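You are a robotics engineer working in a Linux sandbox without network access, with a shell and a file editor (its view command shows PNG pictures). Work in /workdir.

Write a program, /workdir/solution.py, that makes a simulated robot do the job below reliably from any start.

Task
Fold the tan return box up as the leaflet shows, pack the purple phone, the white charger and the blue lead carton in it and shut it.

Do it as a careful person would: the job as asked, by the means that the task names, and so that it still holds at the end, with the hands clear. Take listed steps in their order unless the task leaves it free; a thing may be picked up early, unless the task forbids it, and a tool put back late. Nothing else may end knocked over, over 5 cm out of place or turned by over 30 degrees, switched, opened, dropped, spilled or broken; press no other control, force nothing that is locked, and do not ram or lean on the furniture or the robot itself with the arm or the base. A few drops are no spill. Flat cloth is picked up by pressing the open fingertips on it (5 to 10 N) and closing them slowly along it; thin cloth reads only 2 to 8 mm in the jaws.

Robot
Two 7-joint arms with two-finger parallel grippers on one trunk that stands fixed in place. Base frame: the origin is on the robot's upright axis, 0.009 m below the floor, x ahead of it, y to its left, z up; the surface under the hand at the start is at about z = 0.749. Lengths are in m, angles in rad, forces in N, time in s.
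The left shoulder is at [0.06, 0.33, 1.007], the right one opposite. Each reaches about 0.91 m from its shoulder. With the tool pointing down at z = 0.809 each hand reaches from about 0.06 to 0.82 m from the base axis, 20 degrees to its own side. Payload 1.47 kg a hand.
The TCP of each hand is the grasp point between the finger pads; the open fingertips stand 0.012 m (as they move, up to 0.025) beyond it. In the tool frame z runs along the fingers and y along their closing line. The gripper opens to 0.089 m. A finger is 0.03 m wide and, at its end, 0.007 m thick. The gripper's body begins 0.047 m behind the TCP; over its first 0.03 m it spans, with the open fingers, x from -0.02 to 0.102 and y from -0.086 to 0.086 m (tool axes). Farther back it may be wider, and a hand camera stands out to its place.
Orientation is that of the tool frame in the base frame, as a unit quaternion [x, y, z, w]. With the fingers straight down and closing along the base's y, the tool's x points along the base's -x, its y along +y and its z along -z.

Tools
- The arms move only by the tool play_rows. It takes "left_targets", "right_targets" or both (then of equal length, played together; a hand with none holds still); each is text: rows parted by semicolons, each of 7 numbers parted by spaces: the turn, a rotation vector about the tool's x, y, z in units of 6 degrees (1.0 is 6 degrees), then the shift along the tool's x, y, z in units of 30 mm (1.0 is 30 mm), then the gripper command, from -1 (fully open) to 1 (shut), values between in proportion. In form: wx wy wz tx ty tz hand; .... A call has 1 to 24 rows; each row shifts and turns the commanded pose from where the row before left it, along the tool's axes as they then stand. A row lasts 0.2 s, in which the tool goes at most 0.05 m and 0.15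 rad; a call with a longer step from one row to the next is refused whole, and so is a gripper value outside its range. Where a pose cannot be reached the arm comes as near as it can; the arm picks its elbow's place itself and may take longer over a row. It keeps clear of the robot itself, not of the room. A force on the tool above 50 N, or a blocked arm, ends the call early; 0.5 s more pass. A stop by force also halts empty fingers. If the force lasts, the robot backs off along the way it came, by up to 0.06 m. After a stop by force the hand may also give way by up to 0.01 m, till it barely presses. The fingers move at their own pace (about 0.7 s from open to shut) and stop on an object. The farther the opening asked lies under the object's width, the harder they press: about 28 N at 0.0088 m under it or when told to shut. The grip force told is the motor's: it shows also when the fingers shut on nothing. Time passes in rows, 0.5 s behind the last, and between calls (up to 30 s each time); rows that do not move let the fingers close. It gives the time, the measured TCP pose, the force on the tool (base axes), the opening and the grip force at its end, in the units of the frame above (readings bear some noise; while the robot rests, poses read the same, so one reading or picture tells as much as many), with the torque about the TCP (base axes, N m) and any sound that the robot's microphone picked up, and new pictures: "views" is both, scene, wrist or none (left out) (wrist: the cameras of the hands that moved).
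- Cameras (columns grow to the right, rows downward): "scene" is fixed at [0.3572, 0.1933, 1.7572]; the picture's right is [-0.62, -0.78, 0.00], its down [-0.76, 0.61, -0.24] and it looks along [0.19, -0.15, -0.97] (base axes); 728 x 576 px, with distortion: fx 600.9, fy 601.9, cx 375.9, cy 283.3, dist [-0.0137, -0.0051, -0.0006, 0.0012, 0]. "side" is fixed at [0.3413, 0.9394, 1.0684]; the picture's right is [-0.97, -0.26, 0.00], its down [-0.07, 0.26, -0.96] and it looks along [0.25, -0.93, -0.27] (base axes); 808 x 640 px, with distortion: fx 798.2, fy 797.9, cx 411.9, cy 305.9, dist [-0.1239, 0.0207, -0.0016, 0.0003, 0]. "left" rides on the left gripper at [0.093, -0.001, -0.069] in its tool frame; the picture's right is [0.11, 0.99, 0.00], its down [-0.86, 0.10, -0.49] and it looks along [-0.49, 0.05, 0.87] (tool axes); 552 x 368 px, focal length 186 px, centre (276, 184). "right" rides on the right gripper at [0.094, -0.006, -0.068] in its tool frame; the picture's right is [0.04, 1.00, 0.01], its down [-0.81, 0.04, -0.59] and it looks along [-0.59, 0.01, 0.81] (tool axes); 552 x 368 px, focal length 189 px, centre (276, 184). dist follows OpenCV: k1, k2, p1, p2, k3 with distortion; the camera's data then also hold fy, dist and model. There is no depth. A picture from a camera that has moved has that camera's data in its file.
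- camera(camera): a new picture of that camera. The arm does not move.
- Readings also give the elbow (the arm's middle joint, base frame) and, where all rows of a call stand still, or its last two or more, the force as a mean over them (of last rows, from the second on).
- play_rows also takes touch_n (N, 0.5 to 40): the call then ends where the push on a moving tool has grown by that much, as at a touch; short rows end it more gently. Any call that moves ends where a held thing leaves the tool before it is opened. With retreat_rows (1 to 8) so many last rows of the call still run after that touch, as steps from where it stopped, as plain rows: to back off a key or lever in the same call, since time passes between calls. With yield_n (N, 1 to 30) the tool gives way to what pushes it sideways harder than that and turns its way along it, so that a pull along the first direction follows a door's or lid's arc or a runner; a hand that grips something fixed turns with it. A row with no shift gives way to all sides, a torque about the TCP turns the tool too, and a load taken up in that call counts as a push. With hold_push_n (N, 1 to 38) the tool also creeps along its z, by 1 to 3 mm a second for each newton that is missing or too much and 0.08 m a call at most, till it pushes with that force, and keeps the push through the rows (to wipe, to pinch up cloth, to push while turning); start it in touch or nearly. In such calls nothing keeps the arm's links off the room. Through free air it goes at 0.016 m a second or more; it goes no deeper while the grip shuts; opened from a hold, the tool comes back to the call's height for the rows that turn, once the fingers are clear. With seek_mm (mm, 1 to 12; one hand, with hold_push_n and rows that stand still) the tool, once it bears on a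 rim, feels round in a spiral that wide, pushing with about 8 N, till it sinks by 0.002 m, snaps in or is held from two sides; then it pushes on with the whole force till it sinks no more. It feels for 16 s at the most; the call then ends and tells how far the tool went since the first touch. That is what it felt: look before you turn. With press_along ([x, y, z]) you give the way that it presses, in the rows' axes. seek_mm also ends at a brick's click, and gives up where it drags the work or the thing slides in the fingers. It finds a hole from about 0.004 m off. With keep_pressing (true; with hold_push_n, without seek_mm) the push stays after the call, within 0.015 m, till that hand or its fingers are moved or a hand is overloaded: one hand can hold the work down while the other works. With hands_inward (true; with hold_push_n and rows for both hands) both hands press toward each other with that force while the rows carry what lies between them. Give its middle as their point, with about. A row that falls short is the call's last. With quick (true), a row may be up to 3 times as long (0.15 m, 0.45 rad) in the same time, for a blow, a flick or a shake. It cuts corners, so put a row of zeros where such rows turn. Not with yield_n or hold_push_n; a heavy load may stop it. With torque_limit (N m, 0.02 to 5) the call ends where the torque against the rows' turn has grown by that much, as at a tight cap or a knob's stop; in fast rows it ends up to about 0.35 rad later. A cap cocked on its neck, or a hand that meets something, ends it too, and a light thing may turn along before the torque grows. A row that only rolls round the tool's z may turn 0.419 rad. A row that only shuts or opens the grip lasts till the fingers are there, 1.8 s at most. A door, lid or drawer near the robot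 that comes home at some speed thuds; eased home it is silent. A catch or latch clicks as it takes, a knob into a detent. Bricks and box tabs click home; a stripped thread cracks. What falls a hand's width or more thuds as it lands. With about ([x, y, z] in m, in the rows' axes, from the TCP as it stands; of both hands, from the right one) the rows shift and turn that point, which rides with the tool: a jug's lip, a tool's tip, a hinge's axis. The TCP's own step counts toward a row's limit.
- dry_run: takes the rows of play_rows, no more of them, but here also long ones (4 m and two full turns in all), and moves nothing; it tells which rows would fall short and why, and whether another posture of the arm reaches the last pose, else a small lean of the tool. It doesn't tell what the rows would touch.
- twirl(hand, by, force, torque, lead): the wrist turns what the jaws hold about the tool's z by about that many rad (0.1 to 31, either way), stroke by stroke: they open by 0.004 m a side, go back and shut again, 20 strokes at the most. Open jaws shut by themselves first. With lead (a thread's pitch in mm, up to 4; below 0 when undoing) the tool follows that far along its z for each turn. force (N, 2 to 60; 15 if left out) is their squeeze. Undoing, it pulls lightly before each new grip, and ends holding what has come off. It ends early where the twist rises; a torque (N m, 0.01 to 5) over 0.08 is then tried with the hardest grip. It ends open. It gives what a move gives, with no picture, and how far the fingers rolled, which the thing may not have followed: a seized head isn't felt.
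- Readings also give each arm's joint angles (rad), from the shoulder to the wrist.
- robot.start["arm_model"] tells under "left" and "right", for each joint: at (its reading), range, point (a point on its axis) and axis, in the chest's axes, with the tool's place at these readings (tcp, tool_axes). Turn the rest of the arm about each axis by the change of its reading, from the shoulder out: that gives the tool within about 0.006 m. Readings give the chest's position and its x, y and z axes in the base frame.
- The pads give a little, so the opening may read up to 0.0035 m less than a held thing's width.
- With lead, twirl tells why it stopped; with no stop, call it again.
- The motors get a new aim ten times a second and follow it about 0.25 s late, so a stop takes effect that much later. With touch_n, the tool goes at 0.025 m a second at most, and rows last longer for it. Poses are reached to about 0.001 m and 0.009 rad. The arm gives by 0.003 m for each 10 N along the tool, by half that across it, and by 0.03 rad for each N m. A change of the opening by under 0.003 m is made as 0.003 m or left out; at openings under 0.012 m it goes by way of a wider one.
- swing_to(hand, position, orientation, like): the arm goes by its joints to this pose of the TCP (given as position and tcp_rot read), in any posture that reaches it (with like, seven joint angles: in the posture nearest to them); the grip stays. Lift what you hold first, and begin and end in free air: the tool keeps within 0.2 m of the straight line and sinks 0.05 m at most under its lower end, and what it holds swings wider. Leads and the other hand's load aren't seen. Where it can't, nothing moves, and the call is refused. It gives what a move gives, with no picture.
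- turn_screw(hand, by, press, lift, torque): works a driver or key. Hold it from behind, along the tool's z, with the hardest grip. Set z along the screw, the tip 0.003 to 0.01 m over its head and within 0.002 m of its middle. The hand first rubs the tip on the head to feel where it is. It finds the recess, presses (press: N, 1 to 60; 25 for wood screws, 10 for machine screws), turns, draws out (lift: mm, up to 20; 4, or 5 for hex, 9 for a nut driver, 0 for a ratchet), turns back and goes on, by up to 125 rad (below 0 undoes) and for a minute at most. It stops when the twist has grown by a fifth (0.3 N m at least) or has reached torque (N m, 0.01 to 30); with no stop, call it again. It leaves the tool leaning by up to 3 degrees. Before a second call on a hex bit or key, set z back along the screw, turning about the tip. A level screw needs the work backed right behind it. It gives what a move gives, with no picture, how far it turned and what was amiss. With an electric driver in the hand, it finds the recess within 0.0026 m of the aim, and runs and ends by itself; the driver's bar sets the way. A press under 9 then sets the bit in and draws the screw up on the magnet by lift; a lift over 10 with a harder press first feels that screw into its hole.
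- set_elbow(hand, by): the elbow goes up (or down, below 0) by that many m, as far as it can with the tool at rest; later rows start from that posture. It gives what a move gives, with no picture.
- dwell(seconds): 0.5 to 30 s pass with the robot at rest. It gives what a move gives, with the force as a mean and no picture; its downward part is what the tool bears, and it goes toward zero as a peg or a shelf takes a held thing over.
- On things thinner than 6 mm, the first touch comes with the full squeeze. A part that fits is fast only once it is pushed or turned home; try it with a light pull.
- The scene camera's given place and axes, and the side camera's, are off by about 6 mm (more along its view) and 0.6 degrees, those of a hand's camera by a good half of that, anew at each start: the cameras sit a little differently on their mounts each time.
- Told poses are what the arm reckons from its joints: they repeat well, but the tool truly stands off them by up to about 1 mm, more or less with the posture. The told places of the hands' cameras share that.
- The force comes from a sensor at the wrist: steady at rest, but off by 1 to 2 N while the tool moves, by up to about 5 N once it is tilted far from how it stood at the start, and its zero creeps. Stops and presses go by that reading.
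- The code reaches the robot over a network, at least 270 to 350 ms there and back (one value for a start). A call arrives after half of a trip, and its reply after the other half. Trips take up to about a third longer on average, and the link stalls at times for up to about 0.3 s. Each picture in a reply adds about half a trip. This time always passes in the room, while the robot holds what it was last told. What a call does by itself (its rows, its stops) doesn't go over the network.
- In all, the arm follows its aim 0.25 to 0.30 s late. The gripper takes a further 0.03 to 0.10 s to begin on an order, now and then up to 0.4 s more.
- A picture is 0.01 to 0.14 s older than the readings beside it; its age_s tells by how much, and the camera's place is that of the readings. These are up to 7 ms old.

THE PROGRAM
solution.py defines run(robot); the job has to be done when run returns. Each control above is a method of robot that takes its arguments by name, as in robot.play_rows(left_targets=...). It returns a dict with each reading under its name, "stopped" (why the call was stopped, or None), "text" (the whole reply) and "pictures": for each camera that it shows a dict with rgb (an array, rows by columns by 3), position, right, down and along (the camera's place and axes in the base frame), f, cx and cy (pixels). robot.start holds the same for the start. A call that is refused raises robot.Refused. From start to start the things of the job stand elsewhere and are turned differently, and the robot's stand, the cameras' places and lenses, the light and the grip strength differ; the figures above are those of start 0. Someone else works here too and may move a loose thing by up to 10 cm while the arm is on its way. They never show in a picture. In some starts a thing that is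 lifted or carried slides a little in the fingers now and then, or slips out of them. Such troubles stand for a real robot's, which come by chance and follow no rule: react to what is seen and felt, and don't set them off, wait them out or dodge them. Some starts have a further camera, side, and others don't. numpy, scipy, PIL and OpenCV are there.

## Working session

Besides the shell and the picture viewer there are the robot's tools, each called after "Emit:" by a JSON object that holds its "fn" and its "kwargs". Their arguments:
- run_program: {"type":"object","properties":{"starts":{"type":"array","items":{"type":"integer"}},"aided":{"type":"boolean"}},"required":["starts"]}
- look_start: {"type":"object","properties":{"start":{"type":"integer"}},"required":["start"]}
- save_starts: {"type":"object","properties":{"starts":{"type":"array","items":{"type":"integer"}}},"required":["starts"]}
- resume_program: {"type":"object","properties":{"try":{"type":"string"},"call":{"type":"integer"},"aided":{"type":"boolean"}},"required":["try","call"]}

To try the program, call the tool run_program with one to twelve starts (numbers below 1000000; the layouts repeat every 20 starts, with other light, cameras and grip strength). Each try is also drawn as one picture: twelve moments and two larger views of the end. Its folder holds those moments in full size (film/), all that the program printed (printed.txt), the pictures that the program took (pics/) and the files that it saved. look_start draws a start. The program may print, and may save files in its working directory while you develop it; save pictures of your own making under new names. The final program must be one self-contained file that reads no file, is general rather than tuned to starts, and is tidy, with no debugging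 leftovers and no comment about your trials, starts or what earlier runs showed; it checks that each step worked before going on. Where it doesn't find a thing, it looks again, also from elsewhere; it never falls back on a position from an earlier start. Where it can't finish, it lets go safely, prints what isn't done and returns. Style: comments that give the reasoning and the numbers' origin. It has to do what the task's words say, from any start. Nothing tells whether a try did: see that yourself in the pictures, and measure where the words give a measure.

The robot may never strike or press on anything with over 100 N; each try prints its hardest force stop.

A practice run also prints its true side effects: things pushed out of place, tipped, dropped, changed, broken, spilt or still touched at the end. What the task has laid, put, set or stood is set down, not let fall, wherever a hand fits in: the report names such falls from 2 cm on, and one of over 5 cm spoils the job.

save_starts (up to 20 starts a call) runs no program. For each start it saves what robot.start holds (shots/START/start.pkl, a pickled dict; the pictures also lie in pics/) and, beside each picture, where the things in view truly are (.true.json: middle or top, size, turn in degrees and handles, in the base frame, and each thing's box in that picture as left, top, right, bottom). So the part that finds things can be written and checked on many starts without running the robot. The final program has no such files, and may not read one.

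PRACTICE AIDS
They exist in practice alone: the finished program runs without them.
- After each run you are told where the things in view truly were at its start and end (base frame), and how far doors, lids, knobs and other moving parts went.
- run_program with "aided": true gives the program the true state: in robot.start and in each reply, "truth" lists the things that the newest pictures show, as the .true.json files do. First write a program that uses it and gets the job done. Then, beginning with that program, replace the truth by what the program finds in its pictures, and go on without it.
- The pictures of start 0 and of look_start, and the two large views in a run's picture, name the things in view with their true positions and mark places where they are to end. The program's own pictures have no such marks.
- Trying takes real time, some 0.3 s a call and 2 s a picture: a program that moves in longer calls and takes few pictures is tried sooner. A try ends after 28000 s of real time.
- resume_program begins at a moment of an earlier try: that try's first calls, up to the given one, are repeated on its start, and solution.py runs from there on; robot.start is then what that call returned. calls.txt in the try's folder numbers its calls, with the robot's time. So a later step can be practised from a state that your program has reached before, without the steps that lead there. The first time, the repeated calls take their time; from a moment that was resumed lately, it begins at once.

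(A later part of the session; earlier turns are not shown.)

```bash
cd /workdir && cp solution.py dev/solution_run084.py && cp -r src dev/src_run084 && sed -n 900,1400p solution.py
```

```text
        frame, angles, loose = self.arms.frame, self.angles, ()
        if self.mounts:
            views = [self.view(hand) for hand in HANDS]
            for choices in self.doubts:
                angles = likeliest(views, frame, [choices[0] | angles] + [angles | choice for choice in choices])
            # Flat panels fix the box's place, and the wall's top is too narrow to be measured.
            loose = {name for choices in self.doubts for name in choices[0] if abs(angles[name]) > 4} - {'wall top'}
            fit = fit_box(views, frame, angles, loose, reach)
        else:
            fit = fit_box([self.view(LEFT)], frame, angles, reach=reach, free_z=True)
        if fit is None:
            raise Trouble("the box isn't seen where it was")
        self.arms.frame = Frame(*fit[0].origin[:2], frame.origin[2], fit[0].yaw)
        self.angles = angles | {name: fit[1][name] for name in loose}

    def check(self, least, *names):
        for name in names:
            if self.angles[name] < least:
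                raise Trouble(f'the {name} stands at only {self.angles[name]:.0f} degrees')

    def relocate(self):
        """Look at the box, and seek it with all cameras if it has gone from its last place."""
        try:
            self.look()
        except Trouble:
            views = [self.view(camera) for camera in (*HANDS, 'scene')]
            self.arms.frame = search_box(views, self.arms.frame, self.angles, 150)
            self.look(reach=20)

    def over(self, hand, point, camera, gap=0):
        return Way(point, self.arms.leaning(hand, camera, point), gap)

    def aside(self, hand):
        """A waypoint on the hand's own side from which its camera sees the box."""
        return self.over(hand, vec(-20, 270 if hand == LEFT else -190, 170), 0, 30)

    def hover(self, hand, u, v, camera, gap=0, height=100):
        self.arms.move(hand, self.over(hand, vec(u, v, height), camera, gap))
        self.arms.settle(hand)

    # ------------------------------------------------------------ placing the blank

    def survey(self):
        """Find the blank, the table's edge and the board, if need be from several places."""
        arms = self.arms
        arms.move_both({hand: [arms.here(hand, max(1000 - arms.pose(hand)[0][2], 0) * Z)] for hand in HANDS})
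        rough = search_box([self.view(camera) for camera in (*HANDS, 'scene')], Frame(570, 50, 745), {}, 350)
        arms.frame = Frame(*np.clip(rough.origin, (450, -150, 0), (600, 220, 999)))
        # The hands turn their cameras round by the inner side, so they part first.
        arms.move(LEFT, arms.here(LEFT, (0, 220 - arms.tip(LEFT)[1], 0)))
        arms.swing(RIGHT, Way((0, -220, 240), tool(0), OPEN))
        arms.swing(LEFT, Way((0, 120, 240), tool(0), OPEN))
        views = []
        for ahead, apart in ((0, 0), (70, 60), (-70, 120)):
            for hand, v, camera in ((LEFT, 120 + apart, 0), (RIGHT, -220 - apart, 0), (RIGHT, -220 - apart, 80)):
                self.hover(hand, ahead, v, camera, OPEN, 240)
                views.append(self.view(hand))
            fit = fit_box(views[-3:-2], search_box(views[-3:], rough, {}, 200), {}, reach=20, free_z=True)
            if fit:
                self.edge, self.board = find_table_edge(views, fit[0]), find_board(views, fit[0])
                if self.edge and self.board is not None:
                    arms.frame = fit[0]
                    return self.choose_place()
        raise Trouble("the flat box, the table's edge or the board wasn't found")

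    def choose_place(self):
        arms, box, edge = self.arms, self.arms.frame, self.edge
        # Both hands reach all creases when the box lies square to the table, some
        # 470 ahead.  Its bottom stays on the table, the hands stay within the
        # stretch that the blank has left free, and its front keeps off the board.
        # Where that puts it far ahead, it goes to the left for the left hand's sake.
        free = edge.from_base(box.to_base(plane(vec(-119, 119), vec(-119, 240))))[..., 0].max()
        for y in np.arange(min(40, box.origin[1] + 180), 330, 5):
            rim = edge.moved(v=(y - edge.to_base(130 * X)[1]) / cos(edge.yaw))
            self.place = rim.moved(np.clip(470 - rim.origin[0], 100, max(135, free - 185)))
            farthest = Way(box.from_base(self.place.to_base(137 * X)), tool(0, 10, edge.yaw - box.yaw), 0, 22 * X)
            if (clearance(self.place, [(150, -170, 300), (45, -222, 0)], self.board) > 0
                    and (arms.slack(LEFT, farthest) > 22 or y > 160)):
                break
        # Later it comes nearer the right hand, as far as leaves the left wrist
        # 185 from its shoulder at the near wing; the elbow folds no further.
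        for v in np.arange(-np.clip(self.place.origin[1] - 10, 0, 90), 140, 10):
            self.packing_place = self.place.moved(v=v)
            nearest = box.from_base(self.packing_place.to_base((-128, 230, 145)))
            if arms.slack(LEFT, Way(nearest, tool(0, 90 - SLOPE, 90 + edge.yaw - box.yaw))) < ARM - 185:
                break

    def feel(self, hand, v):
        """Set the fingertips on the flat card and give the height at which they bear."""
        arms = self.arms

        def way(z, step, force=0):
            return Way((0, v, z), tool(0), 44, step=step, push=-force * Z)

        arms.move(hand, way(70, 40), way(20, 20))
        free = arms.force(hand)[2]
        if not arms.move(hand, way(-20, 3), touch_n=4):
            raise Trouble("the fingers didn't meet the card")
        arms.move(hand, way(arms.tip(hand)[2], 40, 8))
        if arms.force(hand)[2] - free < 3:
            raise Trouble("the fingers don't bear on the card")
        height = arms.tip(hand)[2]
        arms.move(hand, way(height + 3, 4), way(70, 40))
        return height

    def slide(self):
        """Slide the box to its place under both hands' shut fingertips.  The farther
        apart they press, the better they turn it against the table's friction."""
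        arms, bent = self.arms, {name for name, angle in self.angles.items() if angle > 5}
        back, front = 190 if 'flap' in bent else 264, -30 if 'wall top' in bent else -135
        self.let_go()
        for count in range(4):
            arms.move_both({hand: [self.over(hand, vec(0, v, 150), 0)] for hand, v in ((LEFT, 150), (RIGHT, -110))})
            for hand in HANDS:
                arms.settle(hand)
            self.relocate()
            off = norm((self.place.origin - arms.frame.origin)[:2])
            if off < 10 and abs(wrap(self.place.yaw - arms.frame.yaw)) < 3:
                return
            if not count and not self.mounts:
                arms.frame = arms.frame.moved(z=self.feel(LEFT, 150) - CARD)
            path = self.slide_path(90 if 'inner wall' in bent else 158)
            # The card falls behind the fingers by about a tenth of the way; the leading hand allows for that.
            lag = arms.frame.from_base(self.place.origin)[1] / 8
            spots = {LEFT: (back - max(lag, 0)) * Y, RIGHT: (front - min(lag, 0)) * Y}
            arms.move_both({hand: [self.over(hand, spot + 80 * Z, 0)] for hand, spot in spots.items()})
            arms.move_both({hand: self.drag(hand, arms.frame.from_base([frame.to_base(spot) for frame in path]))
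                            for hand, spot in spots.items()}, in_step=True)
            arms.frame = path[-1]
        raise Trouble("the box doesn't slide to its place")

    def slide_path(self, front):
        """The box's frames on the way, bowed away from the board as little as keeps off it."""
        frame = self.arms.frame
        zones = [(132, 38 - front, 240), (95, -front, 280)]
        goal, yaw = frame.from_base(self.place.origin) * (1, 1, 0), wrap(self.place.yaw - frame.yaw)
        away = -heading(azimuth(frame.from_base(self.board.mean(0))))

        def path(bow):
            return [frame.moved(*k * goal + bow * min(k, 1 - k, .1) * 10 * away, yaw * ramp(k, .1, .9))
                    for k in np.linspace(0, 1, 11)]

        def room(bow):
            return min(clearance(place, zones, self.board) for place in path(bow)[1:])
        return path(max(range(0, 70, 10), key=lambda bow: min(room(bow), 15)))

    def drag(self, hand, points):
        """Waypoints that draw the card along the points: 12 N down, and 7 N ahead for the friction."""
        axes = min((self.arms.leaning(hand, 0, point) for point in points), key=lambda axes: -axes[2, 2])

        def way(point, up, step, push=(0, 0, 0)):
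            return Way(point + (CARD + up) * Z, axes, 0, lowest_corner(axes), step, push)

        return [way(points[0], 6, 30), way(points[0], 0, 3), way(points[0], 0, 4, -12 * Z),
                *[way(b, 0, 18, 7 * heading(azimuth(b - a)) - 12 * Z) for a, b in zip(points, points[1:])],
                way(points[-1], 0, 18, -12 * Z), way(points[-1], 3, 4), way(points[-1], 80, 40)]

    def calibrate(self):
        """Feel the table with each hand and find how the hand cameras sit."""
        arms, views, heights = self.arms, {}, {}
        for hand, other, side in ((LEFT, RIGHT, 1), (RIGHT, LEFT, -1)):
            arms.move(other, Way((-20, 50 - 340 * side, 200), tool(0), 30))
            views[hand] = []
            for camera, v, height in ((0, 210, 170), (-90, 40, 130), (0, -60, 130), (90, 40, 110)):
                self.hover(hand, 0, 30 + side * v, side * camera, OPEN, height)
                views[hand].append(self.view(hand))
            heights[hand] = self.feel(hand, 30 + side * 60)
        arms.frame = arms.frame.moved(z=heights[LEFT] - CARD)
        arms.height_error[RIGHT] += heights[RIGHT] - heights[LEFT]
        self.mounts, arms.frame = calibrate(views, arms.frame)

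    # ------------------------------------------------------------ holding down

    def hold(self, hand, v, lean=35, z=CARD, camera=0, force=32, look=True):
        """Pin the card at v with shut fingers, the wrist leant out of the other hand's way."""
        arms, other = self.arms, RIGHT if hand == LEFT else LEFT
        if self.holding == (hand, v):
            return
        axes = tool(camera, lean, 90 if hand == LEFT else -90)

        def way(height, step=40, press=0):
            return Way((0, v, height), axes, 0, lowest_corner(axes), step, -press * Z)

        self.let_go()
        if look:
            arms.move_both({other: [self.aside(other)], hand: [arms.here(hand)] * 2 + [way(85)]})
            arms.settle(hand)
            self.look()
        free = arms.force(hand)[2]
        arms.move(hand, way(85), way(z + 5, 30), way(z, 3), way(z, 4, force))
        self.holding = hand, v
        felt = arms.force(hand)[2] - free
        if felt < force / 3:
            raise Trouble("the holding hand doesn't bear on the box")
        if abs(felt - force) > 3:
            lag = (arms.aim[hand][0] - arms.pose(hand)[0]) @ arms.frame.axes
            arms.move(hand, arms.here(hand, np.clip(force / felt - 1, -.3, max(25 / norm(lag) - 1, 0)) * lag))

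    def let_go(self):
        if self.holding:
            arms, (hand, _), self.holding = self.arms, self.holding, None
            arms.move(hand, *[arms.here(hand, up * Z, step=step, relaxed=True)
                              for up, step in ((0, 6), (6, 6), (85, 40))])

    # ------------------------------------------------------------ single creases

    def pinch(self, crease, camera):
        """Start a panel that lies flat on the table.

        One fingertip presses the card down inside the crease, the other stands on
        the table and closes on the cut edge.  Rocking the hand on the first lifts
        that edge by friction.  It goes in stages, so that the crease has time to
        yield, and leaves the panel up by some 12 degrees.  A press much over 18 N
        would spread the fingers.
        """
        arms, out = self.arms, crease.outward
        side = np.sign(tool(camera)[:, 1] @ out)

        def way(angle, gap, off, press=0, squeeze=0, up=0, step=40):
            z = crease.width * sin(angle)
            edge = crease.point(angle) * (1, 1, 0) + (z + up) * Z + off * out
            axes = tool(camera, np.degrees(np.arcsin((CARD - z) / (gap + 5))) + .3 * (z == 0), crease.out)
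            y = -gap / 2 - 5 if squeeze else 0
            return Way(edge + side * (y - gap / 2) * axes[:, 1], axes, gap, (0, side * y, 0), step,
                       -press * Z - squeeze / 2 * out, squeeze)

        arms.move(LEFT, way(0, 84, 4, up=60), way(0, 84, 4, up=6, step=30), way(0, 84, 4, step=3),
                  way(0, 84, 4, 10, step=3))
        arms.set_grip(LEFT, 68)
        gap = arms.gap(LEFT)
        off, inner = 4 - (84 - gap) / 2, crease.point(0, gap) + CARD * Z
        arms.move(LEFT, way(0, gap, off, 18, 6.3))
        for angle in (15, 20, 25, 29, 33):
            arms.move(LEFT, way(angle, norm(crease.point(angle) - inner), off, 18, 6.3))
        arms.move(LEFT, way(12, 80, 4), way(0, 84, 5, up=10))

    def bend(self, crease, camera, to):
        """Bend a flat panel to `to`: pinch it up, then take its edge round with a finger's pad."""
        arms = self.arms
        side = np.sign(tool(camera)[:, 1] @ crease.outward)

        def pad(point, lean, step=10, push=(0, 0, 0)):
            return Way(point, tool(camera, lean, crease.out), 44, (0, 22 * side, 0), step, push)

        def bearing(angle, lean=0, inward=0, onward=0):
            """Up to the right angle the pad bears on the panel's edge, then its tip on the face."""
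            point = crease.point(angle, 8 if angle > 90 else LOST_WAY * inward / 10)
            below = min(8, crease.width * sin(angle) - 1) * (angle <= 90)
            return pad(point + below * tool(camera, lean, crease.out)[:, 2], lean,
                       push=onward * crease.onward(angle) - inward * crease.along(angle))

        self.hover(LEFT, *crease.point(0, 36)[:2], camera, 80)
        self.look()
        self.pinch(crease, camera)
        arms.move(LEFT, pad(crease.point(0, -5) + 8 * Z, 8), pad(crease.point(0, -5) + Z, 8, 4))
        # While the panel is low, only friction lifts its edge, so the pad also pushes toward the crease.
        stages = ((10, 8, 7, 0), (17, 8, 7, 3), (26, 10, 6, 4.5), (38, 10, 3, 4.5), (50, 8, 0, 4.5), (62, 6, 0, 4.5),
                  (80, 3, 0, 4.5), (95, 0, 0, 5), (108, 0, 0, 5), (120, 0, 0, 5))
        arms.move(LEFT, *[bearing(*stage) for stage in stages if stage[0] <= to])
        arms.wait(1)
        loaded = arms.force(LEFT)
        back = [bearing(angle) for angle in np.linspace(to - 10, .45 * to, 6)]
        arms.move(LEFT, *back, *[pad(back[-1].point + 3 * crease.outward + up * Z, 0, 20) for up in (0, 50)])
        if norm(loaded - arms.force(LEFT)) < 1.5:
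            raise Trouble(f"the {crease.name} didn't come up")
        self.angles[crease.name] = .52 * to

    def overbend(self, hand, crease, camera, start, stages):
        """Push a raised panel on with shut fingers through (angle, force) stages, let
        the crease take its set, and ease it back to upright."""
        arms = self.arms
        axes = arms.leaning(hand, camera, crease.point(start) + 15 * crease.outward + 20 * Z)
        corner = (0, -PAD * np.sign(axes[:, 1] @ crease.outward), 0)

        def way(angle, force=0, off=0, up=0, step=10):
            point = crease.point(angle, 6) if angle > 90 else crease.point(angle) - 6 * Z
            return Way(point + off * crease.outward + up * Z, axes, 0, corner, step, force * crease.onward(angle))

        arms.move(hand, *[way(start, off=8, up=40, step=40)] * 2, way(start, off=8, step=14), way(start), way(90, 3),
                  *[way(angle, force) for angle, force in stages])
        arms.wait(2)
        arms.move(hand, *[way(angle) for angle in np.arange(stages[-1][0] - 8, 90, -16)], way(86), way(86, off=6),
                  way(86, off=6, up=40, step=20))
        self.angles[crease.name] = 88
        # A side that is bent far over presses its ears backward on the flat walls.
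        for name, (parent, *_) in PANELS.items():
            if parent == crease.name:
                self.angles.setdefault(name, -37)

    def ear(self, hand, side, end):
        """Sweep an ear of a standing side inward with shut fingers, far enough to stay at 90.

        They push low down and near the ear's end, or the side would give instead of the ear.
        """
        su, sv = SIDES[side], 1 if end == 'back' else -1
        axes = self.arms.leaning(hand, 0, vec(su * 150, sv * 112, 10))
        height = 17 + abs(axes[2, :2]) @ (HALF_FINGER, PAD)

        def way(angle, off=0, up=0, step=12):
            along, outer = vec(-su * sin(angle), sv * cos(angle), 0), vec(su * cos(angle), sv * sin(angle), 0)
            # Before the right angle, the push passes from one corner of the fingers to the next.
            to_middle = vec(su * HALF_FINGER * (1 - 2 * ramp(angle, 45, 90)), sv * (4 + 8 * ramp(angle, 0, 40)), 0)
            return Way(vec(su * 94, sv * 70.8, height + up) + (39 - 2 * sv) * along + (CARD / 2 + off) * outer
                       + to_middle, axes, at=(0, 0, -10), step=step)

        self.arms.move(hand, way(0, 42, 55, 40), way(0, 42, step=20), way(0, step=15))
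        self.arms.move(hand, *[way(angle) for angle in np.linspace(15, 155, 10)])
        self.arms.wait(2.5)
        self.arms.move(hand, way(125), way(95, 3), way(95, 3, 55, 20))
        self.angles.update({f'{side} {end} ear': 90, side + ' side': 79})

    # ------------------------------------------------------------ the leaflet's steps

    def stand(self, crease, first, stages, least):
        """Bend a panel so that it stays upright, from wherever an earlier attempt has left it."""
        self.doubt(crease.name)
        if self.angles.get(crease.name, 0) < 40:
            self.bend(crease, 90, first)
        self.overbend(LEFT, crease, 90, min(self.angles[crease.name], 80), stages)
        self.hover(LEFT, 0, max(crease.pivot[1], 60), 90)
        self.look()
        self.check(least, crease.name)

    def fold_side(self, side):
        self.hold(RIGHT, -45)
        self.stand(Crease(side + ' side', 30, 38), 120, ((110, 5), (138, 8), (161, 15)), 82)

    def fold_ears(self, end):
        hand, names = (LEFT if end == 'back' else RIGHT), [f'{side} {end} ear' for side in SIDES]
        above = (0, 60, 90) if hand == LEFT else (0, -65, -90)
        self.doubt(*names, angles=(-38, 0, 30, 90))
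        self.hold(*((RIGHT, -45) if hand == LEFT else (LEFT, 50)))
        for _ in range(3):
            self.hover(hand, *above)
            self.look()
            sides = [side for side, name in zip(SIDES, names) if self.angles[name] < 70]
            if not sides:
                return
            for side in sides:
                self.ear(hand, side, end)
        raise Trouble(f"the {end} ears don't stay folded")

    def right_sides(self):
        """Folding the ears pulls the sides outward a little; a short hold rights them."""
        self.doubt('right side', 'left side')
        self.hold(LEFT, 50)
        for side in reversed(SIDES):
            self.overbend(RIGHT, Crease(side + ' side', -45, 38), -90, 75, ((93, 4),))
        self.hover(RIGHT, 0, -60, -90)
        self.look()
        self.check(79, 'right side', 'left side')

    def raise_front(self):
        """Hook the front's free edge, bring the wall up and crease it over the ears."""
        arms = self.arms

        def pad(point, step=10, push=(0, 0, 0)):
            return Way(point, tool(0, 4, -90), 44, (0, 22, 0), step, push)

        self.hover(RIGHT, 0, -135, 0, 44)
        self.look()
        hook = [pad((0, -161, 6), 30), pad((0, -161, 0), 3, -2 * Z), pad((0, -155, 0), 3, -2 * Z),
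                *[pad((0, LOST_WAY - 155, 0), 3, (0, 8, -2))] * 4]
        # On the flat card only the pad's tip bears on the cut edge.  It holds by friction
        # as long as it pushes along the card, within some 30 degrees.  This bends
        # the wall's top, whose set then keeps the edge 10 off the table for a deep hold.
        ways = []
        for creases in ((1, 0, 0), (3, 2, 2), (5, 5, 5), (3, 11, 9), *[(0, top, 11) for top in (28, 38, 44, 50)]):
            point, onward = front_point(*creases, 36.3 - LOST_WAY)
            ways.append(pad(point, push=3.5 * onward + 12 * np.cross(onward, X)))
        arms.move(RIGHT, *hook, *ways, *ways[-1:] * 12, pad(front_point(0, 40, 8, 36.3)[0]),
                  pad(front_point(0, 25, 3, 42)[0]), pad((0, -161, 15)))
        ways = hook + [pad(front_point(wall, 19, 6, 36.3)[0] + LOST_WAY * Y - 10 * Z, push=force * Y)
                       for wall, force in ((4, 7), (11, 6), (19, 6), (29, 5), (42, 3), (56, 1))]
        for *creases, force in ((70, 19, 6, 2.5), (82, 19, 6, 2.5), (91, 22, 9, 6), (91, 38, 10, 6), (91, 55, 10, 6)):
            point, onward = front_point(*creases, 24)
            ways.append(pad(point, push=force * onward))
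        arms.move(RIGHT, *ways)
        arms.wait(2)
        loaded = arms.force(RIGHT)
        back = [front_point(*creases, 24, off)[0]
                for *creases, off in ((88, 45, 5, 0), (75, 38, 3, 0), (60, 33, 0, 0), (48, 28, 0, 4))]
        arms.move(RIGHT, *map(pad, back), pad(back[-1] + (0, -5, 30), 30))
        if norm(loaded - arms.force(RIGHT)) < 2:
            raise Trouble("the front wall didn't come up")
        self.angles.update(FRONT['raised'])

    def roll_front(self):
        """Roll the inner wall over the ears with shut fingers, till its tabs meet the bottom."""
        arms = self.arms

        def way(wall, top, inner, out=30, force=0, lean=0, off=0, up=0, step=10):
            # Once the inner wall points downward, the fingertips' other edge bears on it.
            past = wall + top + inner > 180 + lean
            point, onward = front_point(wall, top, inner, out - 2 * PAD * past, off)
            return Way(point + up * Z, tool(0, lean, -90), 0, (0, PAD if past else -PAD, 0), step,
                       force * onward - 2 * past * Z)

        arms.move(RIGHT, *[way(48, 28, 0, off=10, up=22)] * 3, way(48, 28, 0, off=10), way(48, 28, 0),
                  way(65, 35, 4, force=2), way(80, 42, 6, force=3), way(91, 50, 8, force=5), way(91, 70, 10, 33, 6))
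        arms.move(RIGHT, *[way(91, top, inner, out, 7.5, lean, step=4) for top, inner, out, lean in
                           ((92, 12, 37, 0), (97, 30, 38, 0), (97, 48, 39, 0), (96, 62, 39, -6))])
        arms.wait(2)
        arms.move(RIGHT, *[Way((0, v, z), tool(0), step=step) for v, z, step in
                           ((-40, 25, 20), (-36, 40, 10), (-45, 65, 10), (-80, 80, 12), (-110, 80, 15))])
        self.angles.update(FRONT['rolled'])

    def lock_front(self):
        """Straddle the rolled front, squeeze it together and press its tabs home."""
        arms = self.arms

        def pad(point, lean, gap, step=10, push=(0, 0, 0), squeeze=0):
            return Way(point, tool(0, lean, -90), gap, (0, gap / 2, 0), step, push, squeeze)

        wall = Crease('front wall', -74.1, 38.1)
        # The outer pad stands the wall up; the leant hand keeps the other finger over the roll.
        arms.move(RIGHT, pad((0, -120, 70), 38, 0, 20), *[pad((0, -125, 60), 38, 60, 20)] * 2,
                  pad(wall.point(40, 4) - 4 * wall.onward(40), 38, 60, 15),
                  *[pad(wall.point(angle, 6), 38, 60, push=3 * wall.onward(angle)) for angle in (55, 72, 89)])
        arms.move(RIGHT, *[pad(wall.point(89, 6), 38, gap, push=4 * Y) for gap in (52, 44, 38, 34, 34)],
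                  pad(wall.point(89, 6), 0, 34, push=(0, 4, -4)))
        arms.move(RIGHT, *[pad((0, -77, z), 0, 34, 3, -8 * Z) for z in (22, 4, 4)], pad((0, -76, 5), 0, 34))
        for gap, z in ((31, 5), (23, 5), (17, 5), (17, 17)):
            arms.move(RIGHT, *[pad((0, -75.5, z), 0, gap, squeeze=5)] * 2)
        # The pads slide down as they shut, which draws the tabs into their slots.
        arms.move(RIGHT, *[pad((0, -75.5, 7), 0, 10, 5, -16 * Z, 10)] * 4)
        squeezed = arms.gap(RIGHT)
        arms.move(RIGHT, arms.here(RIGHT, relaxed=True, step=5))
        arms.set_grip(RIGHT, 24)
        arms.move(RIGHT, Way((0, -70, 58), tool(0), 24, step=20))
        if squeezed > 13:
            raise Trouble("the front wall doesn't close up")
        arms.move(RIGHT, *[Way((0, -68, 55), tool(0))] * 2, Way((0, -68, 43), tool(0), step=5))
        for force in (22, 35):
            arms.move(RIGHT, *[Way((0, -68, 41), tool(0), step=4, push=-force * Z)] * 3)
            if arms.clicks >= 2:
                break
        arms.move(RIGHT, Way((0, -68, 43), tool(0), step=4), Way((0, -68, 100), tool(0)))
        self.angles.update(FRONT['locked'])
        if arms.clicks < 2:
            raise Trouble("the front's two tabs didn't click home")

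    def fold_front(self):
        self.doubts = [list(FRONT.values())]
        self.hold(LEFT, 50)
        if self.angles.get('front wall', 0) < 36:
            self.raise_front()
            self.look()
            self.check(36, 'front wall')
        if self.angles['wall top'] + self.angles['inner wall'] < 60:
            self.roll_front()
            self.look()
        self.lock_front()
        self.look()
        self.check(78, 'front wall')

    def bring_nearer(self):
        """The front no longer lies on the table, so the lid may come nearer the right hand."""
        self.place = self.packing_place
        self.slide()

    def raise_back(self):
        """Stand the back wall up, with the flap bent just enough to serve as a handle.
        The hand pulls, so that the lid's own crease stays straight."""
        arms = self.arms
        self.doubts = [LID]
        if self.angles.get('back wall', 0) > 30:
            return
        self.hold(RIGHT, 146, lean=42)
        self.bend(Crease('flap', 249.9, 29.7), 0, 62)
        arms.move(LEFT, on_flap(0, 55, 44, (0, 34, 40)), on_flap(0, 55, 44, 34 * Y, step=12),
                  *[on_flap(0, 55, gap, step=6) for gap in (44, 32, 20, 10, 10)], on_flap(0, 55))
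        self.take_card('flap')
        self.hold(RIGHT, -15, lean=24, look=False)
        arms.move(LEFT, *[on_flap(slope, .58 * (96 - slope), pull=4) for slope in (0, 20, 35, 50, 65, 80, 90, 96)])
        arms.wait(2)
        arms.move(LEFT, *[on_flap(slope) for slope in (85, 70, 55, SLOPE)])
        self.leave_card()
        self.angles.update({'back wall': SLOPE, 'lid': 0, 'flap': 5})
        self.look()
        self.check(30, 'back wall')

    def take_card(self, name):
        self.arms.set_grip(LEFT, 0)
        if not .7 * CARD < self.arms.gap(LEFT) < 3 * CARD:
            raise Trouble(f'the fingers missed the {name}')

    def leave_card(self):
        arms = self.arms
        arms.set_grip(LEFT, 30)
        arms.move(LEFT, arms.here(LEFT, -70 * arms.here(LEFT).axes[:, 2], step=25), BEHIND_LID)

    def crease_wing(self, side):
        """Fold a wing in the air.  The lid gives to a single newton across its face, so the
        fingers first twist the wing round, then push it on sideways and squeeze it onto the lid."""
        arms, sign, name = self.arms, SIDES[side], side + ' wing'
        square = tool(0, 90 - SLOPE, 90)
        crease = vec(sign * 89.5, 74.1, CARD / 2) - 145 * square[:, 2]

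        def astride(angle, gap=0, back=0, step=25):
            return Way(crease, square @ turn(sign * angle * Z), gap, (-sign * (11 + HALF_FINGER), 0, back), step)
```

View /workdir/runs/084_start304/film.png

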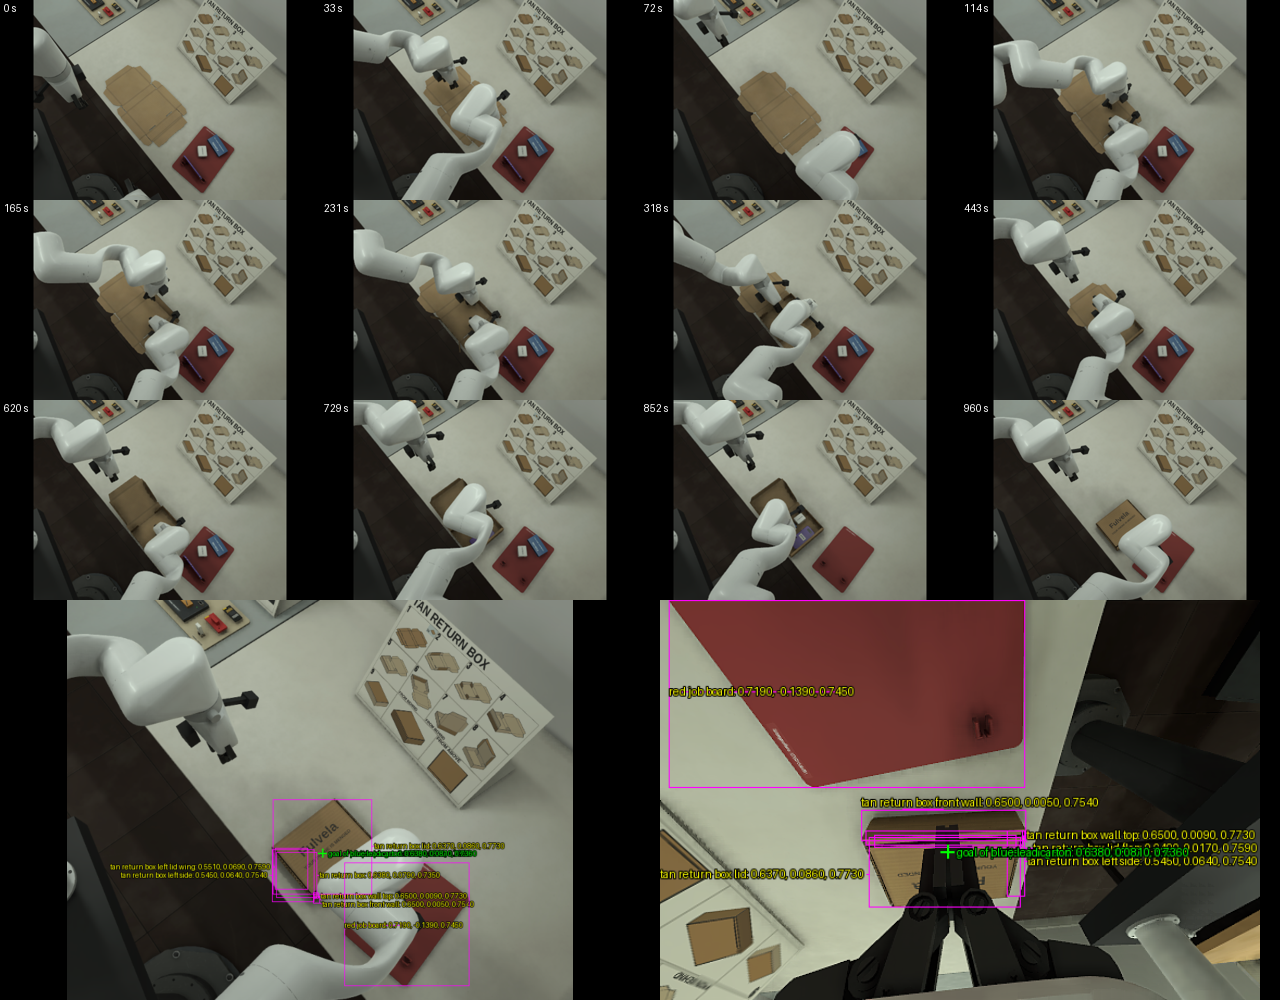

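```bash
cd /workdir && sed -n 1400,1832p solution.py
```

```text
            return Way(crease, square @ turn(sign * angle * Z), gap, (-sign * (11 + HALF_FINGER), 0, back), step)

        def push(angle, gap, force=0, off=0, back=0, step=8):
            """A corner of the upper finger on the wing, the lower finger behind the lid.
            It starts low, lest it ride over the wing's edge."""
            out = 17 + 6 * ramp(angle, 70, 110)
            corner = vec(sign * (out * cos(angle) + CARD / 2 * sin(angle) + off), out * sin(angle), 0)
            return Way(crease + square @ corner, square, gap, (-sign * HALF_FINGER, gap / 2, back), step,
                       -sign * force * X)

        start = self.angles[name]
        arms.move(LEFT, BEHIND_LID, astride(start, 50, 70, 40), astride(start, 50))
        self.take_card(name)
        arms.move(LEFT, astride(122))
        arms.wait(1.5)
        arms.move(LEFT, astride(68))
        arms.set_grip(LEFT, 16)
        self.angles[name] = 67
        arms.move(LEFT, astride(68, 16, 68), push(70, 38, off=14, back=68, step=30), push(70, 38, off=14, step=25))
        arms.move(LEFT, push(70, 38, off=3), push(90, 38, 4), push(108, 38, 5))
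        arms.move(LEFT, *[push(112, 28, 5)] * 2, push(132, 23, 5), push(150, 16, 5), push(164, 8, 4))
        arms.wait(4)
        arms.set_grip(LEFT, 16)
        arms.move(LEFT, push(140, 27), push(115, 38), push(90, 38), push(88, 38, off=12),
                  push(88, 38, off=12, back=68, step=25), BEHIND_LID)
        self.angles[name] = 95

    def crease_flap(self):
        """The flap is left springy: it presses on the front wall, and that holds the lid shut."""
        arms, start = self.arms, self.angles['flap']
        before = 60 * vec(0, cos(SLOPE + start), sin(SLOPE + start))
        arms.move(LEFT, BEHIND_LID, on_flap(SLOPE, start, 50, before, step=40), on_flap(SLOPE, start, 50))
        self.take_card('flap')
        arms.move(LEFT, on_flap(SLOPE, 45), on_flap(42, 73), on_flap(32, 102))
        arms.wait(2)
        arms.move(LEFT, on_flap(40, 75), on_flap(48, 54))
        arms.wait(1.5)
        self.leave_card()
        self.angles.update({'back wall': SLOPE, 'flap': 53})

    def fold_on_lid(self, name, crease, least, u, camera):
        """Crease a panel of the raised lid till it stays bent.  Only a camera that faces
        the lid from nearly over the crease can tell the angle by the outline."""
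        self.doubt(name)
        self.doubts.insert(0, LID)
        for _ in range(3):
            self.hover(LEFT, u, 110, camera, 30, 190)
            self.look()
            if self.angles[name] > least:
                self.doubts = [LID]
                return
            crease()
        raise Trouble(f"the {name} doesn't stay folded")

    def fold_wing(self, side):
        self.hold(RIGHT, 50)
        self.fold_on_lid(side + ' wing', partial(self.crease_wing, side), 84, 55 * SIDES[side], 90)

    def fold_flap(self):
        self.hold(RIGHT, -15, lean=24)
        self.fold_on_lid('flap', self.crease_flap, 38, -20, 0)


# ---------------------------------------------------------------- packing and shutting

# Heights of a carried thing's underside.  It goes low, so that a slip is a short fall,
# and higher only across the 41 mm walls, in case it has slid in the fingers.
CARRY_HEIGHT, CROSSING_HEIGHT = 46, 60

# Where and how the fingertips take a thing, its width between them and their gap before they
# close; the hand's axes once it lies along the box, and the fingertips' place from its underside.
Grasp = namedtuple('Grasp', 'thing point axes width gap packing shift')


def spot_for(thing):
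    """The phone lies along the front wall, the charger and the carton side by side along the back
    wall, with room for the fingers.  What stands on edge is set down before its spot."""
    length, width, _ = thing.scale * vec(*SIZES[thing.name])
    spot = {'phone': vec(0, width / 2 - 52, 0), 'charger': vec(46, 52 - width / 2, 0),
            'carton': vec(length / 2 - 74, 61 - width / 2, 0)}[thing.name]
    return spot - (thing.up != 2) * (thing.height + thing.width) / 2 * Y


def poke(v, z, force=0, lean=3, step=5):
    """The waypoint for shut fingers whose edge works on the box from the front."""
    return Way((0, v, z), tool(-90, lean, -90), 0, (-HALF_FINGER, 0, 0), step, force * Y)


class Packer(Folder):
    """Packs the folded box, shuts it, and sees the whole job through."""

    def __init__(self, robot):
        super().__init__(robot)
        self.last_seen, self.picks = {}, dict.fromkeys(SIZES, 0)
        self.bumps = []
        self.carried = None

    def grounds(self):
        """The table, less the 15 by which its edge may be misjudged; the board; the room in the box."""
        frame, edge = self.arms.frame, self.edge
        level = frame.origin * Z
        return [Prism(rectangle(2000, 3000)[:, :2], 1, edge.axes, edge.to_base(1015 * X) * (1, 1, 0) + level - Z),
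                Prism(self.board[:, :2], BOARD_HEIGHT, np.eye(3), level),
                Prism(rectangle(188, 146)[:, :2], 40, frame.axes, frame.origin)]

    def fixtures(self):
        """The table, the board and the box."""
        return [*self.grounds()[:2], *box_prisms(self.arms.frame, self.angles).values()]

    def grounded(self, thing):
        """Pictures tell heights only to some mm, so what nearly lies flat on the ground is put there."""
        drop = min(prism.depth(thing.middle + 9 * Z, -Z) for prism in self.fixtures()) - 9 - thing.height / 2
        if abs(drop) > 6 or thing.axes[2, 2] < cos(5):
            return thing
        return Thing(thing.name, thing.up, thing.middle - drop * Z, turn(azimuth(thing.axes[:, 0]) * Z), thing.scale)

    def find(self, name):
        """Look for a thing where it was last, over the board, on the way to the box, in the box
        and round the board's corners.  Gives the thing and the others that are seen with it."""
        frame = self.arms.frame
        self.board[:, 2] = frame.origin[2] + BOARD_HEIGHT
        middle = self.board.mean(0)
        spots = [*np.linspace(middle, frame.origin, 3), *(middle + .7 * (self.board - middle))]
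        if name in self.last_seen:
            spots.insert(0, self.last_seen[name])
        centred = False
        while spots:
            spot, views = spots.pop(0), []
            for camera in (80, -10, -100):
                self.hover(RIGHT, *frame.from_base(spot)[:2], camera, OPEN, 125)
                views.append(self.view(RIGHT))
            x, y, _ = self.edge.from_base(spot)
            points = self.edge.to_base(plane(np.arange(max(x - 200, 0), x + 200, 4), np.arange(y - 220, y + 220, 4)))
            points[..., 2] = frame.origin[2] + 18
            things = {key: thing for key in SIZES if (thing := find_thing(views, key, self.grounds(), points))}
            self.last_seen = {key: thing.middle for key, thing in things.items()} | self.last_seen
            if name in things:
                self.last_seen[name] = things[name].middle
                if centred or norm((things[name].middle - spot)[:2]) < 65:
                    return self.grounded(things.pop(name)), things.values()
                centred = True
                spots.insert(0, things[name].middle)
        raise Trouble(f"the {name} wasn't found")

    def plan_grasp(self, thing, others):
        """Of the grasps that the hand can reach and that fit between the things round
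        about, the one that is squarest, most central and deepest."""
        arms, frame = self.arms, self.arms.frame
        obstacles = self.fixtures() + [other.prism() for other in others] + self.bumps
        self.bumps = []
        lying, spot = frame.axes.T @ thing.axes, spot_for(thing)
        top = frame.from_base(thing.middle) + thing.height / 2 * lying[:, 2]
        wanted = np.clip(thing.height - 5, 12, 15)
        # Far off, the wrist has to lean.  A pitch keeps the pads flat on the thing, so it costs less than a roll.
        options = vec(*itertools.product((0, 90), (0, 180), range(-16, 17, 4), (0, 4, 8, 14, 22, 32), (1, -1),
                                         (0, .15, -.15, .3, -.3), (0, 12)))
        costs, best = abs(options) @ (.4, 0, 2.5, 1, 0, 80, 1), (np.inf, None)
        for k in np.argsort(costs):
            if costs[k] > best[0]:
                break
            quarter, flip, roll, pitch, pitch_sign, off_centre, tighter = options[k]
            length, width = thing.size[:2][::-1 if quarter else 1]
            square, pitched, gap = lying @ tool(quarter + flip), turn(pitch_sign * pitch * Y), width + 20 - tighter
            axes = square @ turn(roll * X) @ pitched
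            camera, lean = arms.split(RIGHT, axes)
            if gap > 86 or abs(camera - 5) > 130 or norm(lean) > 40:
                continue
            entry = top + off_centre * length * square[:, 0]
            eyes = frame.to_base(entry + (underside(width, gap) - 80 * Z) @ axes.T)
            free = min(prism.depth(eyes, frame.axes @ axes[:, 2]).min() for prism in obstacles) - 80
            slant = width / 2 * sin(abs(roll))
            depth = min(wanted + slant, free + 1)
            cost = costs[k] + .02 * abs(camera) + 4 * (wanted + slant - depth)
            if depth - slant > 4 and cost < best[0]:
                packing = tool(-quarter) @ pitched
                shift = thing.height * Z + off_centre * length * heading(-quarter) + depth * packing[:, 2]
                ways = Way(entry + depth * axes[:, 2], axes, width), Way(spot + shift, packing, width)
                if all(arms.slack(RIGHT, way) > 10 for way in ways):
                    best = cost, Grasp(thing, ways[0].point, axes, width, gap, packing, shift)
        if not best[1]:
            raise Trouble(f"the fingers can't get at the {thing.name}")
        return best[1]

    def holds(self, width):
        return abs(self.arms.gap(RIGHT) - width) < max(4, .15 * width) and self.arms.grip_force(RIGHT) > 3

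    def pick(self, grasp):
        arms, thing = self.arms, grasp.thing

        def astride(back, step=30, gap=grasp.gap):
            return Way(grasp.point - back * grasp.axes[:, 2], grasp.axes, grasp.width, step=step,
                       squeeze=grasp.width - gap)

        arms.move(RIGHT, astride(75, gap=OPEN))
        arms.settle(RIGHT)
        view = self.view(RIGHT)
        extents = patch_extents(view, thing_mask(view, thing.name, self.grounds()), thing)
        if extents is None or np.median(abs(thing.misfit(view, extents))) > 5:
            raise Trouble(f"the {thing.name} isn't where it was")
        arms.move(RIGHT, *[astride(60)] * 3)
        if arms.move(RIGHT, astride(0, 5), touch_n=5) and norm(arms.tip(RIGHT) - grasp.point) > 7:
            tips = [arms.frame.to_base(arms.tip(RIGHT, side * (grasp.gap + PAD) / 2 * Y)) for side in (1, -1)]
            self.bumps = [Prism(rectangle(24, 24)[:, :2], 50, np.eye(3), tip - 50 * Z) for tip in tips]
            raise Trouble(f'a finger met something beside the {thing.name}')
        # The carton is soft and gets about 10 N; the others get the full grip.
        arms.set_grip(RIGHT, grasp.width - 2 if thing.name == 'carton' else max(grasp.width - 11, 0))
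        for _ in range(2):
            if arms.grip_force(RIGHT) < 6:
                arms.set_grip(RIGHT, arms.opening[RIGHT] - 3.1)
        if not self.holds(grasp.width):
            raise Trouble(f'the fingers missed the {thing.name}')
        short = (grasp.point - arms.tip(RIGHT)) @ grasp.axes[:, 2]
        self.carried = grasp._replace(width=arms.gap(RIGHT), shift=grasp.shift - short * grasp.packing[:, 2])
        lift = max(CARRY_HEIGHT - arms.frame.from_base(thing.corners())[:, 2].min(), 10)
        arms.move(RIGHT, arms.here(RIGHT, lift * (Z - grasp.axes[:, 2] * (1, 1, 0)), step=15), carrying=True)

    def carrying(self, point, step):
        """The waypoint that has the middle of the carried thing's underside at a point."""
        grasp = self.carried
        return Way(point + grasp.shift, grasp.packing, grasp.width, step=step,
                   squeeze=grasp.width - self.arms.opening[RIGHT])

    def check_hold(self):
        if not self.holds(self.carried.width):
            raise Trouble(f'the {self.carried.thing.name} slipped out')

    def lower(self, spot):
        """Carry the thing over a spot, lower it till it bears, and give the height of its underside."""
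        arms = self.arms
        arms.move(RIGHT, self.carrying(spot + CROSSING_HEIGHT * Z, 30), self.carrying(spot + CARRY_HEIGHT * Z, 15),
                  carrying=True)
        self.look()
        self.check_hold()
        arms.move(RIGHT, *[self.carrying(spot + z * Z, step) for z, step in ((CARRY_HEIGHT, 5), (8, 5), (-4, 2))],
                  touch_n=3.5, carrying=True)
        self.check_hold()
        return arms.tip(RIGHT)[2] - self.carried.shift[2]

    def lay_over(self, thing, spot):
        """Lay a thing that stands on edge flat: the front finger tips it, and its upper
        edge rides down on the pad of the other."""
        foot = spot + (0, thing.width / 2, CARD)

        def pad(angle, depth, play):
            gap = thing.width + play
            return Way(foot + thing.height * vec(0, cos(angle), sin(angle)) - depth * Z,
                       tool(0, min(90 - angle, 6), 90), gap, (0, -gap / 2, 0), 5)

        self.arms.move(RIGHT, *[pad(*stage) for stage in ((90, 14, 8), (80, 13, 10), (68, 12, 12), (55, 11, 14),
                                                          (42, 10, 16), (30, 8, 18), (20, 7, 20), (12, 5, 22))])
        self.arms.move(RIGHT, self.arms.here(RIGHT, 9 * Y, step=3))

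    def put(self):
        arms, grasp = self.arms, self.carried
        spot = spot_for(grasp.thing)
        start = (arms.tip(RIGHT) - grasp.shift) * (1, 1, 0)
        if norm(start) > 200:
            arms.move(RIGHT, self.carrying(start * 190 / norm(start) + CARRY_HEIGHT * Z, 30), carrying=True)
        arms.move(RIGHT, arms.here(RIGHT, (CROSSING_HEIGHT + grasp.shift[2] - arms.tip(RIGHT)[2]) * Z), carrying=True)
        self.check_hold()
        if self.lower(spot) > 20 and self.lower(spot := spot * .8) > 20:
            raise Trouble(f"the {grasp.thing.name} doesn't go down into the box")
        self.carried, self.last_seen[grasp.thing.name] = None, arms.frame.origin
        arms.set_grip(RIGHT, grasp.width + 7)
        if grasp.thing.up != 2:
            self.lay_over(grasp.thing, spot)
        arms.move(RIGHT, arms.here(RIGHT, 50 * Z, step=15))

    def lies_well(self, thing):
        """Flat, under the lid's height, and clear of where the wings and the flap go in.
        A thing that isn't at its own spot is moved there, unless that has failed twice."""
        corners = self.arms.frame.from_base(thing.corners())
        at_spot = (abs(corners - spot_for(thing)) - thing.size / 2)[:, :2].max() < 18
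        front = -70 if thing.height < 11 else -63       # the flap ends 10 over the bottom
        return (((corners > (-89, front, -9)) & (corners < (89, 75, 38))).all()
                and (at_spot or self.picks[thing.name] > 2))

    def pack(self, name):
        self.let_go()
        self.arms.move(LEFT, Way((0, 330, 200), tool(0), OPEN))
        for _ in range(4):
            if not self.carried:
                thing, others = self.find(name)
                if norm(thing.middle - self.arms.frame.origin) < 170:
                    self.look()
                if self.lies_well(thing):
                    return
                self.picks[name] += 1
                self.pick(self.plan_grasp(thing, others))
            self.put()
        raise Trouble(f"the {name} doesn't lie well in the box")

    def shut(self):
        """The left hand brings the lid over and backs the box; the right hand tucks the flap in."""
        arms, gap = self.arms, 80

        def push_lid(wall, slope, out, lean, up_finger=0, off=(0, 0, 0), step=15):
            return Way(lid_point(wall, slope, out) + off, tool(0, lean, 90), gap, (0, gap / 2 + PAD, -up_finger), step)

        def straddle(slope, back=0, force=0, gap=gap, step=5):
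            """One fingertip on the lid, the other halfway up behind the back wall."""
            behind = vec(0, 75.5 + back, 20)
            point = min((lid_point(90, slope, out) for out in np.arange(40, 100, .2)),
                        key=lambda p: abs(norm(p - behind) - gap))
            return Way(point, tool(0, np.degrees(np.arcsin((point[2] - 20) / gap)), 90), gap, (0, gap / 2, 0), step,
                       -force * Z)

        self.hold(RIGHT, -72.5, lean=30, z=41, camera=-90, force=18)
        arms.move(LEFT, Way((0, 330, 190), tool(0), gap), push_lid(25, 25, 138, 20, 7, (0, 20, 110), 40),
                  push_lid(25, 25, 138, 35, 7, (0, 20, 0), 30), push_lid(25, 25, 138, 35, 7))
        arms.move(LEFT, push_lid(40, 40, 138, 35, 7), push_lid(55, 55, 138, 35, 7), push_lid(70, 74, 125, 35),
                  push_lid(88, 98, 115, 35))
        arms.move(LEFT, push_lid(90, 115, 100, 30), push_lid(90, 130, 88, 25), push_lid(90, 142, 81, 22))
        self.holding = None
        arms.move(RIGHT, *[arms.here(RIGHT, up * Z, step=6, relaxed=True) for up in (0, 10)],
                  poke(-110, 58, lean=30, step=30))
        arms.move(LEFT, push_lid(90, 152, 76, 28), straddle(162, back=3))
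        # The free box creeps forward under the lid's push; set it back against the finger behind it.
        arms.move(RIGHT, poke(-95, 30, lean=25, step=20), poke(-72.5, 30, 3, 25))
        arms.frame = arms.frame.moved(v=3)
        arms.move(RIGHT, poke(-100, 32, lean=25, step=20), poke(-100, 60, step=20), poke(-85, 60), poke(-76.4, 50.6, 4))
        arms.move(RIGHT, poke(-67.5, 45.8, 4), poke(-62, 44.4, 4))
        for slope, v in ((168, -62.5), (172, -64), (175, -65)):
            arms.move_both({LEFT: [straddle(slope, force=8, step=2)], RIGHT: [poke(v, 43, 3)]})
        arms.move(RIGHT, poke(-75, 44), poke(-100, 50, step=15), poke(-100, 70, step=20), poke(-45, 70, step=30))
        arms.move(RIGHT, poke(-45, 50), poke(-45, 41, step=2), poke(-45, 39, step=2))
        arms.move(LEFT, straddle(170, back=8, gap=88))
        arms.move(LEFT, arms.here(LEFT, (0, 20, 80)), self.aside(LEFT))
        arms.wait(5)
        self.angles.update({'back wall': 88, 'lid': 92, 'flap': 90})
        self.check_shut()
        self.leave_edge()

    def check_shut(self):
        """Left to itself, the lid has to stay level with the front wall's top, which is 41 high."""
        arms = self.arms
        arms.move(RIGHT, poke(-45, 80, step=15))
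        arms.wait(5)
        touched = arms.move(RIGHT, poke(-45, 36, step=3), touch_n=2.5)
        height = arms.tip(RIGHT, -HALF_FINGER * X)[2]
        arms.move(RIGHT, poke(-45, 60), poke(-130, 120, step=30))
        if not touched or height > 46:
            raise Trouble("the lid doesn't stay shut")

    def leave_edge(self):
        """Where reach has kept the box at the table's edge, push it in till its middle is 135 from
        there.  The fingers' back meets its near side 102 from the middle."""
        arms = self.arms
        for _ in range(3):
            self.look()
            short = 135 - self.edge.from_base(arms.frame.origin)[0]
            if short < 10:
                return
            stages = (-122, 80, 30), (-122, 30, 15), (short - 102, 30, 4), (short - 115, 30, 8), (short - 115, 80, 20)
            arms.move(RIGHT, *[Way((u, -5, z), tool(-90), step=step) for u, z, step in stages])
            arms.frame = arms.frame.moved(short)
            self.check_shut()
        raise Trouble("the box stays at the table's edge")

    # ------------------------------------------------------------ the whole job

    def withdraw(self):
        """Let go of the card and lift both hands clear; a carried thing stays in the hand."""
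        arms, self.holding = self.arms, None
        if self.carried and not self.holds(self.carried.width):
            self.last_seen[self.carried.thing.name], self.carried = arms.pose(RIGHT)[0], None
        hands = [LEFT] if self.carried else HANDS
        arms.move_both({hand: [arms.here(hand, opening=arms.gap(hand) + 10 * (1 < arms.gap(hand) < 75),
                                         step=6, relaxed=True)] * 3 for hand in hands})
        arms.move_both({hand: [arms.here(hand, max(130 - arms.tip(hand)[2], 0) * (Z - .15 * X), step=20)]
                        for hand in hands})
        if self.carried:
            above = (arms.tip(RIGHT) - self.carried.shift) * (1, 1, 0)
            arms.move(RIGHT, *[self.carrying(point + CROSSING_HEIGHT * Z, 20) for point in (above, -130 * Y)],
                      carrying=True)
        if self.place:
            for hand in hands:
                # Rows can't undo an elbow that has gone past straight, which is at 0.18 rad.
                if arms.reading[hand + '_joint angles'][3] < .25:
                    arms.swing(hand, self.aside(hand))
            arms.move_both({hand: [self.aside(hand)] for hand in hands})

    def give_up(self):
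        """Set a carried thing down where it is, and get the hands clear."""
        arms, grasp, self.carried = self.arms, self.carried, None
        with suppress(Trouble):
            if grasp:
                height = arms.tip(RIGHT)[2] - grasp.shift[2]
                arms.move(RIGHT, arms.here(RIGHT, -height * Z, step=4), touch_n=3.5)
        with suppress(Trouble):
            self.withdraw()

    def recover(self):
        """Get the hands clear, find the box again, and bring it back if it has left its place."""
        arms = self.arms
        self.withdraw()
        if self.place:
            self.relocate()
            if norm(arms.frame.to_base(rectangle(188, 400)) - self.place.to_base(rectangle(188, 400))).max() > 40:
                if self.angles.get('back wall', 0) < 5:
                    self.slide()

    def attempt(self, words, step):
        for attempt in range(5):
            try:
                if attempt:
                    self.recover()
                step()
                return True
            except Trouble as trouble:
                print(f'Trying to {words}: {trouble}.')
        return False

    def work(self):
        steps = {'find the box': self.survey, 'slide the box within reach': self.slide,
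                 'measure the table and the cameras': self.calibrate,
                 **{f'fold the {side} side up': partial(self.fold_side, side) for side in SIDES},
                 **{f'fold the {end} ears in': partial(self.fold_ears, end) for end in ('back', 'front')},
                 'right the sides': self.right_sides, 'fold and lock the front': self.fold_front,
                 'bring the box nearer': self.bring_nearer, 'raise the back wall': self.raise_back,
                 **{f"fold the lid's {side} wing": partial(self.fold_wing, side) for side in SIDES},
                 "fold the lid's flap": self.fold_flap,
                 **{f'pack the {name}': partial(self.pack, name) for name in SIZES}, 'shut the box': self.shut}
        for index, (words, step) in enumerate(steps.items()):
            if not self.attempt(words, step):
                self.give_up()
                print('Not done:', '; '.join(list(steps)[index:]) + '.')
                return
        print('The box is folded, packed and shut.')


def run(robot):
    Packer(robot).work()
```

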